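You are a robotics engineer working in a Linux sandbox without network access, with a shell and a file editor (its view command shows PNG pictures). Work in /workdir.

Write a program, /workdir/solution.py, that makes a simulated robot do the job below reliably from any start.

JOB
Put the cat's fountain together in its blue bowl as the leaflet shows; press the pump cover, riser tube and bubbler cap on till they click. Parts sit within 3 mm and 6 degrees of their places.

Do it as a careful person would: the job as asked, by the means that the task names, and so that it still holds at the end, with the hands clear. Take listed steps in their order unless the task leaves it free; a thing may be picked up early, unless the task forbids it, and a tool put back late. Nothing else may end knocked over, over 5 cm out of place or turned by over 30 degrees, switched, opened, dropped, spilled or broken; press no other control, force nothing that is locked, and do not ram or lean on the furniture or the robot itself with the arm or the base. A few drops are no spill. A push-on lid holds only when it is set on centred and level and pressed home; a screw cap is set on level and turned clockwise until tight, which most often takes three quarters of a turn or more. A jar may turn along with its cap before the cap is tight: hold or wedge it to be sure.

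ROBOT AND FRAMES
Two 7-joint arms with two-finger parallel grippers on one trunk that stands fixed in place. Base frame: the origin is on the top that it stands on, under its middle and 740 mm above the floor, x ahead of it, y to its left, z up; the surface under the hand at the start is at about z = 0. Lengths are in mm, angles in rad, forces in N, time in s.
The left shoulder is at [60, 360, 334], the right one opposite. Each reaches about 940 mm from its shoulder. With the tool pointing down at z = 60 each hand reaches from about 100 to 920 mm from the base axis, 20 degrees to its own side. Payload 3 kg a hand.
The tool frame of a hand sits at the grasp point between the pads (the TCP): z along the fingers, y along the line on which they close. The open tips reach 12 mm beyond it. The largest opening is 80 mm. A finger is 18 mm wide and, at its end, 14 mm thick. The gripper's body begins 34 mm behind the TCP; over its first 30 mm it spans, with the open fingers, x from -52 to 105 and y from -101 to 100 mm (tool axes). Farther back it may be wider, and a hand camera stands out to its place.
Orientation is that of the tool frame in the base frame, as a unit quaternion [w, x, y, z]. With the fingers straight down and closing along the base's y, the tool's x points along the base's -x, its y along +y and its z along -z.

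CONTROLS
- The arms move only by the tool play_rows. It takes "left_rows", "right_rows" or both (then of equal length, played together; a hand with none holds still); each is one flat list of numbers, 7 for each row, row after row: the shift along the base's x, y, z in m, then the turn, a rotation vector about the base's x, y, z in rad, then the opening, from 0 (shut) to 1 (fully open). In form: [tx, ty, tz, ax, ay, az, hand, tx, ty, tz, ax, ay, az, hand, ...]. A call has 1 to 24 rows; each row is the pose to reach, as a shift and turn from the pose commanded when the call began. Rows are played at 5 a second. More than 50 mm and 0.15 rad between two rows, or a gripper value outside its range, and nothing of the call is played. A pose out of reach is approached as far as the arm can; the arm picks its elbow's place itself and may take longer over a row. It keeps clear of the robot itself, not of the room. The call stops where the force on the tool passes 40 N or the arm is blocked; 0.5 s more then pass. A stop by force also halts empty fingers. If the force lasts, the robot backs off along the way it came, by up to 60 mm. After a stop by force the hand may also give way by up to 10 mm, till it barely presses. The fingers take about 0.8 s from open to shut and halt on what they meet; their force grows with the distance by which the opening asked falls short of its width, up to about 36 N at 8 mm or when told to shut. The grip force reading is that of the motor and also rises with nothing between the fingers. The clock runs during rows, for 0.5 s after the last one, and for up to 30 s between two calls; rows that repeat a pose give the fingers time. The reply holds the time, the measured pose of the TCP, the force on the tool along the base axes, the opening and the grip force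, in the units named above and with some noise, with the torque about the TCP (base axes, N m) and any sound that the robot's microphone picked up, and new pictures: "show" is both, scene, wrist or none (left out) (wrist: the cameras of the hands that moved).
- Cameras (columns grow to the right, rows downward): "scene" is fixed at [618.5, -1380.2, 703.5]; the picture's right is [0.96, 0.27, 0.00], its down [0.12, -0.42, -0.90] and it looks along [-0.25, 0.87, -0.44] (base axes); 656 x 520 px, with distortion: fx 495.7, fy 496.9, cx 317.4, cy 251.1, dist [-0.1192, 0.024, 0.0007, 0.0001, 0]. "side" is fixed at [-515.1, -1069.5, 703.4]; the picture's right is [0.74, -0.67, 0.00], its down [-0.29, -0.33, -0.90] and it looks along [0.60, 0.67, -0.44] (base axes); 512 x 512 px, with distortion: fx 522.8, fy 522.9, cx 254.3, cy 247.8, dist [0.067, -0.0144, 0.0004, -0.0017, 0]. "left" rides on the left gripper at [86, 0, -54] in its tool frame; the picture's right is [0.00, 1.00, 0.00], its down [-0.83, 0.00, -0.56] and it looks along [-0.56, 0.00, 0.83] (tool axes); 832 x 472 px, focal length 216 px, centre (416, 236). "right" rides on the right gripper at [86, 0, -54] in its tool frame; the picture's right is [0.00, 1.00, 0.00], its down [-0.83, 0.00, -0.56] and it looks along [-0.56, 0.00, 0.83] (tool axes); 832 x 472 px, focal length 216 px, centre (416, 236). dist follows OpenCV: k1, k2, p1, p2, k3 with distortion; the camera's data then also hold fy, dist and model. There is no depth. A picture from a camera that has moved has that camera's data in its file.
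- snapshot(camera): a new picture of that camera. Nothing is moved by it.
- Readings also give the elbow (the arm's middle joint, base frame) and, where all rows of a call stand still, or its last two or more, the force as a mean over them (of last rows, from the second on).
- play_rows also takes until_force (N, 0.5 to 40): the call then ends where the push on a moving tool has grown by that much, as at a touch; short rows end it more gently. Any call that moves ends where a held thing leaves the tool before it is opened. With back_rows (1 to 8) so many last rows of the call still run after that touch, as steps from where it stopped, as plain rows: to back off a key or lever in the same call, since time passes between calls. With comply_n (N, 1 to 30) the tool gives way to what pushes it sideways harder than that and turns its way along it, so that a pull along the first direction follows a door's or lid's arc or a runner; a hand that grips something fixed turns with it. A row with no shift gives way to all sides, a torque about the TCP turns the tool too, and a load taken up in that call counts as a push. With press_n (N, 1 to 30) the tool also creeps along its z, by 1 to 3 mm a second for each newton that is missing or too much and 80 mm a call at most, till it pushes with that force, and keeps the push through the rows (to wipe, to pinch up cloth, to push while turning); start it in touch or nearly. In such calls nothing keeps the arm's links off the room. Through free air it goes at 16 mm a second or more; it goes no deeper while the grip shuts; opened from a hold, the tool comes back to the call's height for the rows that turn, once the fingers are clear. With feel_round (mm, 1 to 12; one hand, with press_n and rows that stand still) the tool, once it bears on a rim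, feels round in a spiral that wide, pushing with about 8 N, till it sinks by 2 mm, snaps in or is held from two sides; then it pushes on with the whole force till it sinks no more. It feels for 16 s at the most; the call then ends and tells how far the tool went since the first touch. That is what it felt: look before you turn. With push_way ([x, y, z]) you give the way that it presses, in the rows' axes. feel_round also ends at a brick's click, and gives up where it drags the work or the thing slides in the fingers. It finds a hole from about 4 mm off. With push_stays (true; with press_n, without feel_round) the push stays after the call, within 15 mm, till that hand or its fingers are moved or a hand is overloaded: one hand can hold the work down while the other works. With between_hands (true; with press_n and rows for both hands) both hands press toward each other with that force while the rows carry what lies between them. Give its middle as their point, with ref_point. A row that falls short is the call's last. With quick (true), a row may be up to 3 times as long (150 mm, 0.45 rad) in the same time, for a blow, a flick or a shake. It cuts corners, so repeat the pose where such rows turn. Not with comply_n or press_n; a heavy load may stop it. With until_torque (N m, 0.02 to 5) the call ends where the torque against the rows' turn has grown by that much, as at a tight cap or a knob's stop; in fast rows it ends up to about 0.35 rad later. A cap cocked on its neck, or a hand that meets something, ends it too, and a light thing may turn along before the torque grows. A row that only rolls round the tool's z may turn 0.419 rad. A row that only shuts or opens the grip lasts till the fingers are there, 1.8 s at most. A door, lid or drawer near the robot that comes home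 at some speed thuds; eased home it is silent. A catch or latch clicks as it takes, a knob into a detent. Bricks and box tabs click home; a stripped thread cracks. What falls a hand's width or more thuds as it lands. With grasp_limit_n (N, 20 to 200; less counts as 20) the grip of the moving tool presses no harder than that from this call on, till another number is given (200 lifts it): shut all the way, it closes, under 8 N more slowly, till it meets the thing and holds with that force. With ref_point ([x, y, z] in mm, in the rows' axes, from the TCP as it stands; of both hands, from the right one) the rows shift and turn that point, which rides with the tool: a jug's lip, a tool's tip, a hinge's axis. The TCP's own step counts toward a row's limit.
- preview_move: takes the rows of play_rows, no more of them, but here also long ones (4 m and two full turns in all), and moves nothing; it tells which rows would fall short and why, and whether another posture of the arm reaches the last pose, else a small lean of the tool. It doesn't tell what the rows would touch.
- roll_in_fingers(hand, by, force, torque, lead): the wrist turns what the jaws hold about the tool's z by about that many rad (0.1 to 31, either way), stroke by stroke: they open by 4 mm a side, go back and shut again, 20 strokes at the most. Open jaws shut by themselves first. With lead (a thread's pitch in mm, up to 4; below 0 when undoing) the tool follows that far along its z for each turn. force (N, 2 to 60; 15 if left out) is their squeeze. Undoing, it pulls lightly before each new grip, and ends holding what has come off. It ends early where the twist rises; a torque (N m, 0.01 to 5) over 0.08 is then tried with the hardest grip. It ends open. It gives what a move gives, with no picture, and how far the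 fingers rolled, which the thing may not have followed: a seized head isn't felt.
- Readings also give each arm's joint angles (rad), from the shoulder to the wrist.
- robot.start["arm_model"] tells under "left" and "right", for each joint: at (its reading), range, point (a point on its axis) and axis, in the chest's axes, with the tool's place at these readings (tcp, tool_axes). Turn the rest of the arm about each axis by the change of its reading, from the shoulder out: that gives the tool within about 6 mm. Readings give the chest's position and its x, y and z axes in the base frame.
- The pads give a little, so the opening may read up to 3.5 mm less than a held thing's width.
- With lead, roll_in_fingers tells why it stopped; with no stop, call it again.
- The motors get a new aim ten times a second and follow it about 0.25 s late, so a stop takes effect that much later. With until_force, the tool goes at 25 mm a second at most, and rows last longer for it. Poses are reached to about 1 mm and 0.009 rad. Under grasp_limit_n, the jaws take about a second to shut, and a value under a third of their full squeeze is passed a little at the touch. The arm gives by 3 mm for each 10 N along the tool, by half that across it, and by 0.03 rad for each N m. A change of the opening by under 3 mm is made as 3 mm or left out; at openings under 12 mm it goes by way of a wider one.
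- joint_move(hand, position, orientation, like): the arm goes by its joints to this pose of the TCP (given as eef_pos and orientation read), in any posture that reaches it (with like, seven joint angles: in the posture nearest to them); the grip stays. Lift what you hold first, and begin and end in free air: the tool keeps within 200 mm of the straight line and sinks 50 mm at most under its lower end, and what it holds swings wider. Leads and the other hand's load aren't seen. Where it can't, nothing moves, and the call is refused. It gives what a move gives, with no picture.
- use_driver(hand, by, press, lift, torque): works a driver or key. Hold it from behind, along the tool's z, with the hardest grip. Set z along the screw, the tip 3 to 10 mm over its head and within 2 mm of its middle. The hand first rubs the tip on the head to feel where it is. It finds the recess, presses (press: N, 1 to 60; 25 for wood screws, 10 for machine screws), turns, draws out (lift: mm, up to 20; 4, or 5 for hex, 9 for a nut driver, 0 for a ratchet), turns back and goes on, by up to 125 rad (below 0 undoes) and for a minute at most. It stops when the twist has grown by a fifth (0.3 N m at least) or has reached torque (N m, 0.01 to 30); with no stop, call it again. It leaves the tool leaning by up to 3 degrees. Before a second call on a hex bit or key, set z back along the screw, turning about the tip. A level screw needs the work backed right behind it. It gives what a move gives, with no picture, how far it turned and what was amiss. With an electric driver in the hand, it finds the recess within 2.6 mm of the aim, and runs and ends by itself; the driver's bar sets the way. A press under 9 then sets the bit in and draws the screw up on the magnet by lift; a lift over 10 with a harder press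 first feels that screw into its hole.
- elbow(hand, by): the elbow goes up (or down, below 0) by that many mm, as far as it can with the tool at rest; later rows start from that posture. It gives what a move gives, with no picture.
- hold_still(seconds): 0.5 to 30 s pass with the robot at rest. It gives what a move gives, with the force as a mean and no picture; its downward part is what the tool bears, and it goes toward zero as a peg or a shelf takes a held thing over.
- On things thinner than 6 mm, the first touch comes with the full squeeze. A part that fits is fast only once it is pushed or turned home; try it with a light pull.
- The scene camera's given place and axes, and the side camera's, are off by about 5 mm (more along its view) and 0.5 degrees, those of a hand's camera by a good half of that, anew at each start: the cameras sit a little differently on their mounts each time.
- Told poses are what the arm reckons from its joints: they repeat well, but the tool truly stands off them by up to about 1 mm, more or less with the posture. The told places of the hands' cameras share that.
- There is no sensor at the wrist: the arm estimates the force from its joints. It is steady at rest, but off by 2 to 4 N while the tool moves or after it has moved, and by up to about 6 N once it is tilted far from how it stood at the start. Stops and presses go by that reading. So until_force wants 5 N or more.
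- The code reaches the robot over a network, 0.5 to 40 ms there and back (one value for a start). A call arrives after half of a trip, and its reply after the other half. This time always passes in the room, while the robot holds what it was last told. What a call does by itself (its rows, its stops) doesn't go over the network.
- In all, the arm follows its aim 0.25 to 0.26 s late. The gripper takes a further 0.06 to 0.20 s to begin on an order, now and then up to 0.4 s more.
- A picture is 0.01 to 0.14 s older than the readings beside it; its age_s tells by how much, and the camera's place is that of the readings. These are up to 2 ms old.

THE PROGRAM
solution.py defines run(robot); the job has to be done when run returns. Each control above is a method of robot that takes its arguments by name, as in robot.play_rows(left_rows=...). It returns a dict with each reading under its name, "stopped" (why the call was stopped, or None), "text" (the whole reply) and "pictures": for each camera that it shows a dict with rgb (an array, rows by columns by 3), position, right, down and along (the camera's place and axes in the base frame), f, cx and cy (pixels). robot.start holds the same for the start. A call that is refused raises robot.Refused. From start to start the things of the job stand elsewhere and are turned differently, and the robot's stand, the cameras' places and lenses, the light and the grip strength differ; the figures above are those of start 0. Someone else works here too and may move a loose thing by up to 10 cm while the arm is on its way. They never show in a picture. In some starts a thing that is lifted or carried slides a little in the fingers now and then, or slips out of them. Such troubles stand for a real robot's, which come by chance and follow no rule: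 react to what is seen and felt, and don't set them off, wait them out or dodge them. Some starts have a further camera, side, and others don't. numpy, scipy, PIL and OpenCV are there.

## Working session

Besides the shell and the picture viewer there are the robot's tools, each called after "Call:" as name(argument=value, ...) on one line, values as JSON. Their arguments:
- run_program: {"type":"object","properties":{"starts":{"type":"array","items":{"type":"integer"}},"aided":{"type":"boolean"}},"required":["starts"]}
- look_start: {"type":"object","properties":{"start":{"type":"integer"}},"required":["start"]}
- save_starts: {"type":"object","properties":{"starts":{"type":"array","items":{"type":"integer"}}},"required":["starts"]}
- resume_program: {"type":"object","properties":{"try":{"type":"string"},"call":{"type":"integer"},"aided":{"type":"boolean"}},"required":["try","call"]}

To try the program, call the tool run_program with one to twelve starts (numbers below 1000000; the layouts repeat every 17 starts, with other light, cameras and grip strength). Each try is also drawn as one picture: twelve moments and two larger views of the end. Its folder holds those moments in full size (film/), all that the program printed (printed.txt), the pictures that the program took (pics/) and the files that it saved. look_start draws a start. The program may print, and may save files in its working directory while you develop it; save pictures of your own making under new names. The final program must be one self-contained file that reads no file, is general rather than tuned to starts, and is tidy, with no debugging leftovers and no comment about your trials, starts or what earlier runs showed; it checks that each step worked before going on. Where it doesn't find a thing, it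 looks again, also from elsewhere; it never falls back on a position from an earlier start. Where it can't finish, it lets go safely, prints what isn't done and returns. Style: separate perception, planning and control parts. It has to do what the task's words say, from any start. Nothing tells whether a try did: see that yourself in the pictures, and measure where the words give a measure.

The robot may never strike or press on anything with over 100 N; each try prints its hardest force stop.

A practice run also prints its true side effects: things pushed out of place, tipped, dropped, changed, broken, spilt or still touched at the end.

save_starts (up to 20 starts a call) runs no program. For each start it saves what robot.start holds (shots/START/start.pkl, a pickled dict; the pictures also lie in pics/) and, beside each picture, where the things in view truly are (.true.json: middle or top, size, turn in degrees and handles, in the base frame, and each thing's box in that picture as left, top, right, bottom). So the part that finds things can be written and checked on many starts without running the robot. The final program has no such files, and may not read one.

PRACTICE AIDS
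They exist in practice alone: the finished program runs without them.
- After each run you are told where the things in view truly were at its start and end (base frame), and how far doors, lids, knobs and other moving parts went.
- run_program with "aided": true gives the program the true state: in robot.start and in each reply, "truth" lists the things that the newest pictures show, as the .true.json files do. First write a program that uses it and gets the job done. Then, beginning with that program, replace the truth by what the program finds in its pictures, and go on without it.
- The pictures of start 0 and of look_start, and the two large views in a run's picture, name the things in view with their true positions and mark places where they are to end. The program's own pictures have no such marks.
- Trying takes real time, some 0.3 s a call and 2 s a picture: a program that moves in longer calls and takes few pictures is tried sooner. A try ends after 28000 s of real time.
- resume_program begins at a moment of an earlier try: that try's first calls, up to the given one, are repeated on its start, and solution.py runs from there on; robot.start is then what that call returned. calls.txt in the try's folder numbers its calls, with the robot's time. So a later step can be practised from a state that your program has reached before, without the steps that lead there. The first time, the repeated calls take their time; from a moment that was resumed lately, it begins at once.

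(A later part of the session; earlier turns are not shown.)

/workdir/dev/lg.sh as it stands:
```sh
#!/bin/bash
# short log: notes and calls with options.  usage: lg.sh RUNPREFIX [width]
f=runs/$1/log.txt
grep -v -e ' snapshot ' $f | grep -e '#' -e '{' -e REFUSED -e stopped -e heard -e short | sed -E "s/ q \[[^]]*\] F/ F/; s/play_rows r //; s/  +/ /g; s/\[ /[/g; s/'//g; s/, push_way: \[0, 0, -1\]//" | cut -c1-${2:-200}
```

View /workdir/pics/a.png

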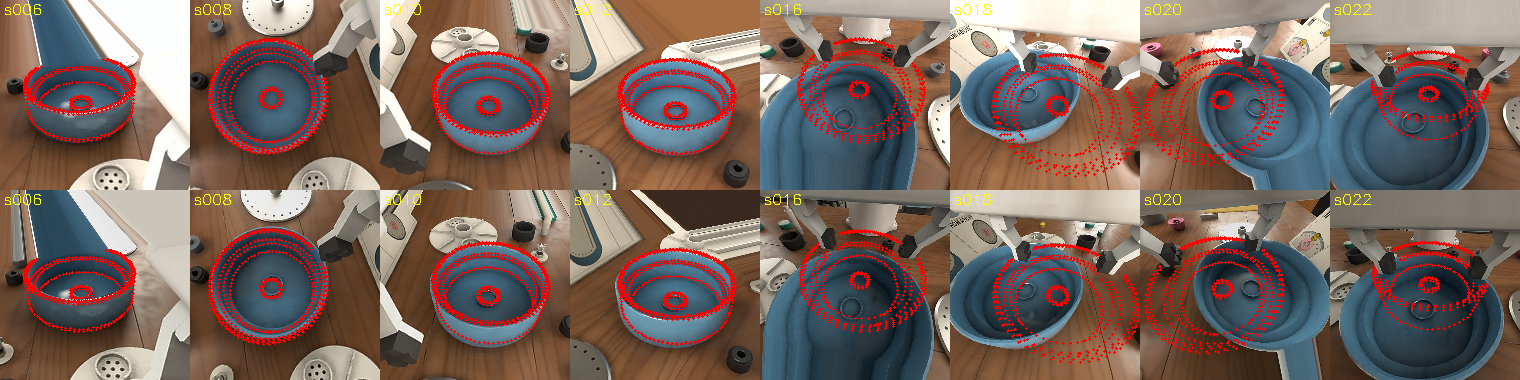

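```bash
cd /workdir && bash dev/lg.sh 048_start437 210 | grep -v -e route -e inventory | awk '/fitting ===== cup/{p=1} p' | head -64
```

```text
 # fitting ===== cup [136.4 -81. 0. ] tilt0.0 s0.93 lean 0 h -75 -30 roll 0 put [371. -351. 76.] q [0.99 0.37 0.45 2.54 2.6 -0.31 0.1 ] [-0.98 -0.71 1.27 2.92 1.05 0.8 -0.16]
 # confirm cup [136.8 -82. 0. ] tilt0.0 s0.86 
301 t 468.0 [137.6, -81.3, 22.8] F [0.2, 0.4, 1.9] w 65.8 0.1 {until_force: 10} 
302 t 469.6 [137.6, -81.3, 22.7] F [0.1, 0.4, 2.0] w 53.2 24.0 {grasp_limit_n: 40} 
306 joint_move REFUSED it found no way there; nothing moved [-0.63 -0.18 1.27 2.77 1.64 0.18 -0.24]
 # watch_held cup in grip [-0.05 -0.5 -1.61] [-2.83 -0.03] s0.35 0.50
 # aim [370.2 -350.7 75.8] | bowl [370.7 -351.1 -0.2] tilt0.0 s0.75; bowl [370.7 -351.1 -0.2] tilt0.0 s0.75; disc [370.2 -350.7 54. ] tilt0.0 s0.80
312 t 481.7 [371.4, -351.5, 136.7] F [0.6, 0.0, 1.7] w 51.7 23.9 {until_force: 10} 
 # watch_held cup in grip [1.33 -0.5 -1.13] [-5.49 -0.03] s0.69 0.70
 # aim [369.7 -350.8 75.4] | bowl [370.1 -351.2 -0.6] tilt0.0 s0.76; bowl [370.1 -351.2 -0.6] tilt0.0 s0.76; disc [369.7 -350.8 53.6] tilt0.0 s0.84
315 t 488.2 [371.2, -350.9, 100.6] F [1.5, 0.1, 1.3] w 51.7 23.9 {until_force: 15} stopped in row 23 (right hand): the force on the tool changed by as much as was asked; the 
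 # check_seated cup [370.3 -351.2 75.8] tilt0.2 s0.86; cup [370.3 -351.2 75.8] tilt0.2 s0.86 
 # fitting ===== cap [391.7 -722.6 -0. ] tilt0.0 s0.86 lean 0 h -45 -30 roll 0 put [370. -351. 105.] q [-0.74 0.43 -0.08 2.4 0.1 0.31 -0.12] [-0.94 -0.65 1.22 2.93 1. 0.75 -0.12]
 # confirm cap [389.7 -725.9 -0.1] tilt0.0 s0.93 
323 t 497.4 [390.6, -724.9, 14.3] F [0.5, 1.5, 2.2] w 35.9 0.1 {until_force: 10} 
324 t 498.5 [390.6, -724.9, 14.3] F [0.4, 1.4, 2.3] w 22.9 23.7 {grasp_limit_n: 40} 
 # watch_held cap in grip [-0.26 -0.59 -0.79] [-0.34 0.19] s0.90 0.89
 # aim [370.3 -351.2 105.4] | bowl [370.7 -351.4 0.4] tilt0.0 s0.78; bowl [370.7 -351.4 0.4] tilt0.0 s0.78; cup [370.3 -351.2 76.3] tilt0.0 s0.83
329 t 504.5 [371.4, -350.6, 136.0] F [1.0, 0.5, 1.3] w 22.9 24.2 {until_force: 10} 
 # watch_held cap in grip [-0.16 -0.94 -0.84] [-0.18 0.31] s0.88 0.89
 # aim [370.3 -351.8 105. ] | bowl [370.7 -351.8 -0. ] tilt0.0 s0.76; bowl [370.7 -351.8 -0. ] tilt0.0 s0.76; cup [370.3 -351.8 76. ] tilt0.0 s0.85
332 t 507.7 [371.8, -351.5, 120.6] F [-0.8, 1.8, 11.5] w 22.9 24.3 {until_force: 15} 
333 t 509.8 [372.2, -351.7, 120.4] F [-1.2, 2.7, 17.3] w 22.9 23.6 {press_n: 17} 
334 t 511.9 [372.8, -351.7, 119.4] F [-1.2, 1.8, 23.8] w 22.9 24.1 {press_n: 23} [heard: snap]
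 # !!!!! TROUBLE it does not sit in its place | last: bowl [370.8 -352. 0.1] tilt0.0 s0.74; bowl [370.8 -352. 0.1] tilt0.0 s0.74
340 t 518.2 [372.4, -416.5, 179.0] F [1.5, 1.4, 2.9] w 31.9 0.0 {until_force: 15} 
 # fitting ===== cap [370.2 -355.1 105.1] tilt0.8 s0.85 lean 0 h -30 -30 roll 1 put [370. -352. 105.] q [-0.97 -0.66 1.23 2.92 1.02 0.77 -0.16] [-0.94 -0.65 1.22 2.93 0.99 0.74 -0.12]
 # confirm cap [370.4 -354.3 105.2] tilt0.8 s0.92 
357 t 538.3 [370.7, -353.5, 118.2] F [0.9, 0.4, 0.7] w 35.9 0.0 {until_force: 10} 
358 t 539.3 [370.8, -353.6, 119.1] F [0.5, 2.0, 1.1] w 22.9 24.3 {grasp_limit_n: 40} 
 # watch_held cap in grip [-0.14 -0.65 -0.58] [-0.14 -0.19] s0.90 0.90
 # aim [370.2 -351.3 105.4] | bowl [370.6 -351.4 0.4] tilt0.0 s0.65; bowl [370.6 -351.3 0.3] tilt0.0 s0.64; cup [370.4 -352.5 76.4] tilt0.0 s0.41
362 t 542.5 [370.4, -350.3, 135.5] F [1.1, 1.6, -0.7] w 22.9 24.0 {until_force: 10} 
 # watch_held cap in grip [-0.02 -0.28 -0.16] [-0.29 -0.23] s0.91 0.90
 # aim [371.4 -351.4 105.1] | bowl [370.9 -351. 0.1] tilt0.0 s0.75; bowl [370.9 -351. 0.1] tilt0.0 s0.75; cup [371.4 -351.4 76.3] tilt0.0 s0.67
365 t 545.7 [371.9, -351.6, 118.9] F [-0.7, 0.4, 8.8] w 22.9 24.0 {until_force: 15} 
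366 t 547.8 [372.3, -352.0, 118.9] F [-0.7, 0.6, 16.1] w 22.9 23.9 {press_n: 17} 
367 t 549.9 [373.3, -352.0, 118.8] F [-2.1, 1.5, 21.0] w 22.9 24.4 {press_n: 23} 
368 t 552.0 [374.3, -352.0, 117.1] F [-2.2, 1.2, 29.5] w 23.1 23.9 {press_n: 30} 
 # watch_held cap in grip [0.05 -0.63 1.29] [0.37 0.35] s0.86 0.86
 # aim [370.8 -352. 105.1] | bowl [371. -351.2 0.1] tilt0.0 s0.78; bowl [371. -351.2 0.1] tilt0.0 s0.78; cup [370.8 -352. 76.1] tilt0.0 s0.82
372 t 556.4 [371.0, -351.8, 117.4] F [1.3, 0.9, 4.5] w 23.1 24.2 {until_force: 15} 
373 t 558.5 [372.3, -352.2, 117.4] F [-0.4, 1.1, 14.1] w 23.1 24.2 {press_n: 17} 
374 t 560.6 [372.6, -351.9, 117.3] F [0.3, 0.7, 21.5] w 23.1 23.5 {press_n: 23} 
375 t 562.7 [373.8, -351.9, 116.8] F [-0.8, 1.4, 29.9] w 23.1 23.9 {press_n: 30} 
 # watch_held cap in grip [-0.05 -0.58 1.83] [0.18 0.87] s0.89 0.87
 # aim [370.9 -351.9 105.6] | bowl [370.8 -351.7 0.6] tilt0.0 s0.77; bowl [370.8 -351.7 0.6] tilt0.0 s0.77; cup [370.9 -351.9 76.7] tilt0.0 s0.81
379 t 567.0 [371.9, -351.8, 116.9] F [0.3, 0.9, 4.5] w 23.1 24.1 {until_force: 15} 
380 t 569.1 [373.3, -352.7, 116.8] F [-0.9, 2.9, 15.9] w 23.1 23.9 {press_n: 17} 
381 t 571.2 [373.7, -352.8, 116.7] F [-2.1, 2.9, 22.3] w 23.1 24.0 {press_n: 23} 
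382 t 573.4 [374.4, -353.0, 116.3] F [-1.1, -0.4, 27.9] w 23.1 24.5 {press_n: 30} 
 # watch_held cap in grip [-0.58 -0.61 2.32] [1.26 0.69] s0.87 0.87
 # aim [371.4 -352.2 105.2] | bowl [370.8 -351.1 0.2] tilt0.0 s0.76; bowl [370.8 -351.1 0.2] tilt0.0 s0.76; cup [371.4 -352.2 76.2] tilt0.0 s0.82
386 t 577.7 [371.1, -351.1, 116.4] F [0.5, 0.8, 2.4] w 23.1 24.1 {until_force: 15} 
387 t 579.9 [371.3, -351.2, 116.3] F [0.3, 2.5, 14.5] w 23.1 24.0 {press_n: 17} 
388 t 582.0 [371.5, -351.2, 116.3] F [-2.2, 3.0, 21.8] w 23.1 24.3 {press_n: 23} 
389 t 584.0 [371.8, -351.4, 116.0] F [-4.4, 3.0, 29.2] w 23.1 23.4 {press_n: 30} 
 # watch_held cap in grip [-0.6 -0.9 2.39] [1.48 0.83] s0.86 0.86
 # aim [370.5 -352. 105.2] | bowl [370.6 -351.4 0.2] tilt0.0 s0.81; bowl [370.6 -351.4 0.2] tilt0.0 s0.81; cup [370.5 -352. 76.2] tilt0.0 s0.71
393 t 588.4 [371.5, -350.2, 116.5] F [-0.5, 2.4, 4.0] w 23.1 23.5 {until_force: 15} 
394 t 590.5 [372.0, -350.2, 116.5] F [-4.3, 2.2, 16.2] w 23.1 24.0 {press_n: 17} 
395 t 592.6 [372.4, -350.3, 116.4] F [-4.2, 0.5, 22.4] w 23.1 23.7 {press_n: 23} 
396 t 594.7 [372.6, -350.2, 116.4] F [-6.9, 1.1, 29.7] w 23.1 23.8 {press_n: 30} 
 # watch_held cap in grip [-0.52 -0.63 2.43] [1.47 0.85] s0.87 0.87
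```

```bash
cd /workdir && awk '/fitting ===== cup/{p=1} p' runs/048_start436/log.txt | grep -v -e snapshot -e inventory | sed -E "s/ F \[[^]]*\]//; s/play_rows r //; s/\| last.*//" | cut -c1-200 | grep -v '^[0-9]* joint_move r t .*18[0-9]\.[0-9]\] q' | head -90; grep 'passed its limit' -B3 runs/048_start432/log.txt | cut -c1-250
```

```text
   # fitting ===== cup [ 139.4 -214.9   -0. ] tilt0.0 s0.86 lean 0 h -150 180 roll 0 put [ 334. -396.   76.] q [ 1.04  0.15  0.26  2.92  2.66 -0.09  1.25] [ 1.85 -0.17 -1.88  2.57  2.83 -0.54  0.24]
223 t 346.3 [335.0, -395.1, 142.7] q [1.46, -0.16, -1.82, 2.62, 0.21, 1.24, 0.34] w 66.2 0.1   
   # route 3 False
224 joint_move r t 348.9 [477.5, -456.0, 238.2] q [1.17, -0.27, -1.72, 2.42, 0.74, 1.22, 0.84] w 66.2 0.0   
225 joint_move r t 350.4 [552.2, -622.1, 397.7] q [0.92, -0.32, -1.67, 2.2, 1.3, 1.24, 1.3] w 66.2 0.0   
226 joint_move r t 352.5 [303.4, -217.8, 78.0] q [1.24, -0.06, -0.82, 2.96, 1.33, 0.49, 0.88] w 66.2 0.1   
227 joint_move r t 354.2 [259.7, -195.2, 59.1] q [1.09, 0.05, -0.22, 2.94, 2.0, 0.2, 1.07] w 66.2 0.0   
228 joint_move r t 355.8 [139.5, -214.7, 51.6] q [1.03, 0.15, 0.27, 2.92, 2.66, -0.09, 1.25] w 66.2 0.0   
   # !!!!! TROUBLE it is not where it was seen 
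230 t 357.8 [139.4, -214.1, 79.2] q [0.28, 0.06, 0.92, 2.91, 2.88, -0.2, 0.94] w 66.2 0.1 {'until_force': 15}  ["right hand out of reach, approached as far as the arm can: row 3 (row 3: the arm would 
231 t 358.9 [139.3, -214.1, 79.1] q [0.28, 0.06, 0.91, 2.91, 2.88, -0.2, 0.94] w 79.9 0.1   
   # route 2 False
232 joint_move r t 361.1 [415.8, -575.8, 261.5] q [-0.59, -0.28, 0.3, 2.66, 2.18, -0.13, 0.81] w 79.9 0.1   
233 joint_move r t 362.9 [459.2, -659.6, 269.8] q [-0.62, -0.18, 0.01, 2.58, 1.46, 0.35, 0.55] w 79.9 0.0   
234 joint_move r t 364.6 [381.0, -693.8, 223.2] q [-0.78, -0.08, -0.17, 2.5, 0.76, 0.83, 0.28] w 79.9 0.0   
   # route 1 False
   # route 1 False
   # route 1 False
   # route 1 False
   # route 3 False
245 joint_move r t 378.4 [182.8, -73.9, 155.9] q [1.17, -0.33, 0.14, 2.96, -0.71, 0.64, -0.18] w 79.9 0.1   
246 joint_move r t 380.4 [174.9, -1.1, 167.9] q [1.17, -0.22, 0.0, 2.87, -1.41, 0.25, -1.05] w 79.9 0.0   
247 joint_move r t 382.3 [141.1, -21.9, 157.0] q [1.27, -0.12, -0.22, 2.78, -2.12, -0.12, -1.9] w 79.9 0.0   
248 joint_move r t 384.2 [156.8, -136.0, 144.8] q [1.24, -0.02, -0.34, 2.7, -2.78, -0.49, -2.82] w 79.9 0.1   
249 joint_move r t 386.3 [186.5, -255.8, 111.5] q [1.13, 0.11, -0.72, 2.81, -2.8, -0.5, -3.06] w 79.9 0.0   
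   # route 2 False
251 joint_move r t 388.3 [238.5, -223.4, 206.6] q [0.6, -0.44, -0.34, 2.88, -2.8, -0.5, -2.98] w 79.9 0.0   
252 joint_move r t 389.9 [286.7, -279.6, 295.0] q [0.08, -0.98, 0.04, 2.96, -2.8, -0.49, -2.89] w 79.9 0.0   
253 joint_move r t 392.0 [389.4, -166.6, 304.3] q [0.3, -0.64, 0.04, 2.9, -1.87, 0.03, -1.93] w 79.9 0.1   
254 joint_move r t 394.0 [399.9, -187.7, 194.1] q [0.51, -0.29, 0.04, 2.84, -0.94, 0.55, -0.97] w 79.9 0.0   
255 joint_move r t 396.0 [218.2, -215.3, 94.8] q [0.7, 0.05, 0.06, 2.78, -0.03, 1.08, -0.0] w 79.9 0.1   
   # examine [ 179. -256.    0.] -> cup [ 179.  -255.7    0. ] tilt0.0 s0.88 [ 179. -256.   14.] |  cup 20s
   # fitting ===== cup [ 179.  -255.7    0. ] tilt0.0 s0.88 lean 0 h -105 180 roll 0 put [ 334. -396.   76.] q [ 0.72  0.14  0.24  2.94  2.66 -0.07  0.13] [ 1.85 -0.17 -1.88  2.57  2.83 -0.54  0.24]
257 t 401.9 [218.6, -215.4, 94.7] q [0.7, 0.06, 0.06, 2.78, -0.03, 1.08, -0.01] w 66.0 0.0   
   # route 2 False
258 joint_move r t 403.5 [233.6, -112.3, 125.0] q [0.7, -0.07, 0.08, 2.77, 0.54, 0.92, 0.12] w 66.0 0.1   
260 joint_move r t 406.8 [286.4, -110.6, 97.7] q [0.76, -0.03, 0.12, 2.85, 1.9, 0.33, 0.18] w 66.0 0.1   
261 joint_move r t 408.5 [179.0, -256.3, 51.2] q [0.72, 0.14, 0.26, 2.95, 2.63, -0.07, 0.18] w 66.0 0.0   
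   # confirm cup [ 177.9 -255.5   -0. ] tilt0.0 s0.87 
263 t 409.4 [179.1, -255.9, 49.9] q [0.73, 0.14, 0.25, 2.95, 2.63, -0.06, 0.18] w 66.0 0.1 {'until_force': 10}  ["right hand out of reach, approached as far as the arm can: row 1 (row 1: the arm would
264 t 410.1 [179.2, -255.9, 50.0] q [0.73, 0.14, 0.25, 2.95, 2.63, -0.06, 0.18] w 66.0 0.1   ["right hand out of reach, approached as far as the arm can: row 1 (row 1: the arm would meet the robot's b
   # !!!!! TROUBLE something is in the fingers' way 
265 t 411.9 [178.9, -255.5, 74.8] q [0.0, 0.06, 0.85, 2.93, 2.87, -0.18, -0.19] w 66.0 0.1 {'until_force': 15}  ['right hand out of reach, approached as far as the arm can: row 3 (row 3: joint 5 at it
266 t 412.9 [178.8, -255.5, 74.7] q [0.0, 0.06, 0.85, 2.93, 2.87, -0.18, -0.19] w 79.9 0.1   
267 t 413.6 [179.1, -255.5, 75.9] q [-0.03, 0.06, 0.88, 2.93, 2.88, -0.18, -0.2] w 79.9 0.0 {'until_force': 15}  ["right hand out of reach, approached as far as the arm can: row 1 (row 1: the arm woul
   # route 2 False
268 joint_move r t 415.6 [411.7, -547.0, 268.2] q [-0.46, -0.4, 0.18, 2.74, 2.29, -0.03, -0.17] w 79.9 0.1   
269 joint_move r t 417.6 [52.0, -816.7, 548.9] q [-0.93, -0.87, -0.48, 2.54, 1.71, 0.11, -0.14] w 79.9 0.1   
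270 joint_move r t 419.6 [229.4, -828.2, 396.7] q [-0.84, -0.42, -0.5, 2.48, 0.88, 0.71, -0.06] w 79.9 0.0   
   # route 1 False
   # route 1 False
   # route 1 False
   # route 1 False
   # fitting ===== cup [ 177.9 -255.5   -0. ] tilt0.0 s0.87 lean 0 h -105 180 roll 0 put [ 334. -396.   76.] q [ 0.73  0.14  0.24  2.94  2.67 -0.07  0.13] [ 1.85 -0.17 -1.88  2.57  2.83 -0.54  0.24]
281 t 431.9 [193.9, -56.9, 187.4] q [0.55, -0.09, 0.49, 2.55, 0.28, 1.24, 0.24] w 66.0 0.1   
   # route 2 False
282 joint_move r t 433.8 [248.0, 36.5, 174.6] q [0.55, -0.04, 0.45, 2.61, 1.05, 0.71, 0.05] w 66.0 0.0   
283 joint_move r t 435.6 [338.1, -41.0, 142.4] q [0.53, 0.01, 0.43, 2.67, 1.81, 0.19, -0.13] w 66.0 0.1   
284 joint_move REFUSED it found no way there; nothing moved [ 0.73  0.14  0.24  2.94  2.67 -0.07  0.13]
285 joint_move r t 436.9 [272.9, -147.0, 76.8] q [0.54, 0.08, 0.41, 2.8, 2.28, 0.05, -0.04] w 66.0 0.1   
286 joint_move REFUSED it found no way there; nothing moved [ 0.73  0.14  0.24  2.94  2.67 -0.07  0.13]
287 joint_move r t 437.9 [228.7, -202.6, 58.2] q [0.68, 0.1, 0.29, 2.88, 2.44, -0.0, 0.08] w 66.0 0.1   
288 joint_move REFUSED it found no way there; nothing moved [ 0.73  0.14  0.24  2.94  2.67 -0.07  0.13]
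289 joint_move r t 438.9 [203.5, -229.6, 53.4] q [0.74, 0.12, 0.23, 2.91, 2.57, -0.04, 0.1] w 66.0 0.1   
290 joint_move REFUSED it found no way there; nothing moved [ 0.73  0.14  0.24  2.94  2.67 -0.07  0.13]
   # !!!!! TROUBLE the arm finds no way 
291 t 440.4 [203.6, -229.5, 75.2] q [-0.3, 0.08, 1.22, 2.91, 2.63, -0.14, -0.02] w 66.0 0.1 {'until_force': 15}  ["right hand out of reach, approached as far as the arm can: row 2 (row 2: the arm woul
292 t 441.3 [203.5, -229.5, 75.1] q [-0.3, 0.09, 1.22, 2.91, 2.63, -0.14, -0.02] w 79.9 0.0   
   # route 3 False
293 joint_move r t 442.9 [398.7, -157.2, 192.6] q [-0.29, -0.25, 1.15, 2.72, 2.06, -0.05, 0.06] w 79.9 0.0   
294 joint_move r t 444.9 [351.0, -247.3, 166.5] q [-0.21, -0.4, 0.44, 2.96, 1.12, 0.82, 0.07] w 79.9 0.0   
295 joint_move r t 447.2 [385.2, -459.7, 190.2] q [-0.48, -0.19, -0.05, 2.69, 0.58, 1.06, 0.04] w 79.9 0.0   
   # route 1 False
   # route 1 False
   # route 1 False
   # route 1 False
   # fitting ===== cup [ 177.9 -255.5   -0. ] tilt0.0 s0.87 lean 0 h -105 180 roll 0 put [ 334. -396.   76.] q [ 0.78  0.13  0.28  2.98  2.5  -0.06  0.38] [ 1.85 -0.17 -1.88  2.57  2.83 -0.54  0.24]
306 t 458.2 [194.2, -56.5, 187.5] q [0.55, -0.09, 0.49, 2.54, 0.28, 1.25, 0.24] w 66.0 0.1   
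   # route 1 False
307 joint_move r t 459.9 [185.6, 1.1, 139.2] q [0.56, -0.02, 0.48, 2.69, 1.03, 0.81, 0.28] w 66.0 0.0   
308 joint_move r t 461.7 [227.2, -72.7, 77.1] q [0.56, 0.06, 0.48, 2.83, 1.76, 0.37, 0.33] w 66.0 0.0   
309 joint_move REFUSED it found no way there; nothing moved [ 0.78  0.13  0.28  2.98  2.5  -0.06  0.38]
310 joint_move r t 463.0 [219.7, -159.8, 53.1] q [0.72, 0.09, 0.32, 2.91, 2.12, 0.17, 0.37] w 66.0 0.2   
311 joint_move REFUSED it found no way there; nothing moved [ 0.78  0.13  0.28  2.98  2.5  -0.06  0.38]
312 joint_move r t 464.0 [203.1, -207.6, 49.4] q [0.74, 0.11, 0.31, 2.94, 2.31, 0.05, 0.38] w 66.0 0.0   
313 joint_move REFUSED it found no way there; nothing moved [ 0.78  0.13  0.28  2.98  2.5  -0.06  0.38]
314 joint_move r t 464.9 [191.6, -231.7, 49.3] q [0.77, 0.12, 0.28, 2.96, 2.41, -0.01, 0.37] w 66.0 0.0   
315 joint_move REFUSED it found no way there; nothing moved [ 0.78  0.13  0.28  2.98  2.5  -0.06  0.38]
   # !!!!! TROUBLE the arm finds no way 
316 t 467.3 [191.6, -231.8, 73.2] q [-0.24, 0.1, 1.09, 2.9, 2.82, -0.14, -0.25] w 66.0 0.0 {'until_force': 15}  ["right hand out of reach, approached as far as the arm can: row 3 (row 3: the arm would
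   # watch_held motor in grip [-1.4   0.03 -0.37] [-0.28  0.62] s0.73 0.73
39 play_rows r t 67.8 [172.7, -222.3, 38.3] q [0.56, 0.25, 0.49, 2.87, -0.6, 0.9, 0.08] F [-0.3, 1.0, 2.9] w 30.4 28.3 {'until_force': 10}  
40 play_rows r t 69.5 [172.7, -222.4, 28.6] q [0.56, 0.3, 0.46, 2.85, -0.63, 0.88, 0.1] F [-0.6, 0.4, 3.5] w 30.4 28.0 {'until_force': 6}  
41 play_rows r t 70.3 [172.7, -222.6, 28.4] q [0.56, 0.3, 0.46, 2.85, -0.63, 0.88, 0.1] F [-1.1, 1.0, 2.6] w 44.2 0.1  stopped in row 1 (right hand): the force on the tool passed its limit at 40 N (the reading 
```

```bash
cd /workdir; ls; ls runs | tail -15; wc -l src/*.py
```

```text
build.py
dev
kin.py
kin2.py
old
pics
runs
shots
solution.py
src
start0
tools_truth.py
044_start526
045_start514
046_start514
047_start514
048_start427
048_start428
048_start430
048_start431
048_start432
048_start433
048_start434
048_start435
048_start436
048_start437
048_start438
   117 src/a_head.py
   323 src/b_shape.py
   136 src/c1_view.py
   231 src/c2_fit.py
   145 src/c3_survey.py
   313 src/d1_plan.py
   293 src/d2_handling.py
   137 src/e_control.py
   428 src/f_job.py
  2123 total
```

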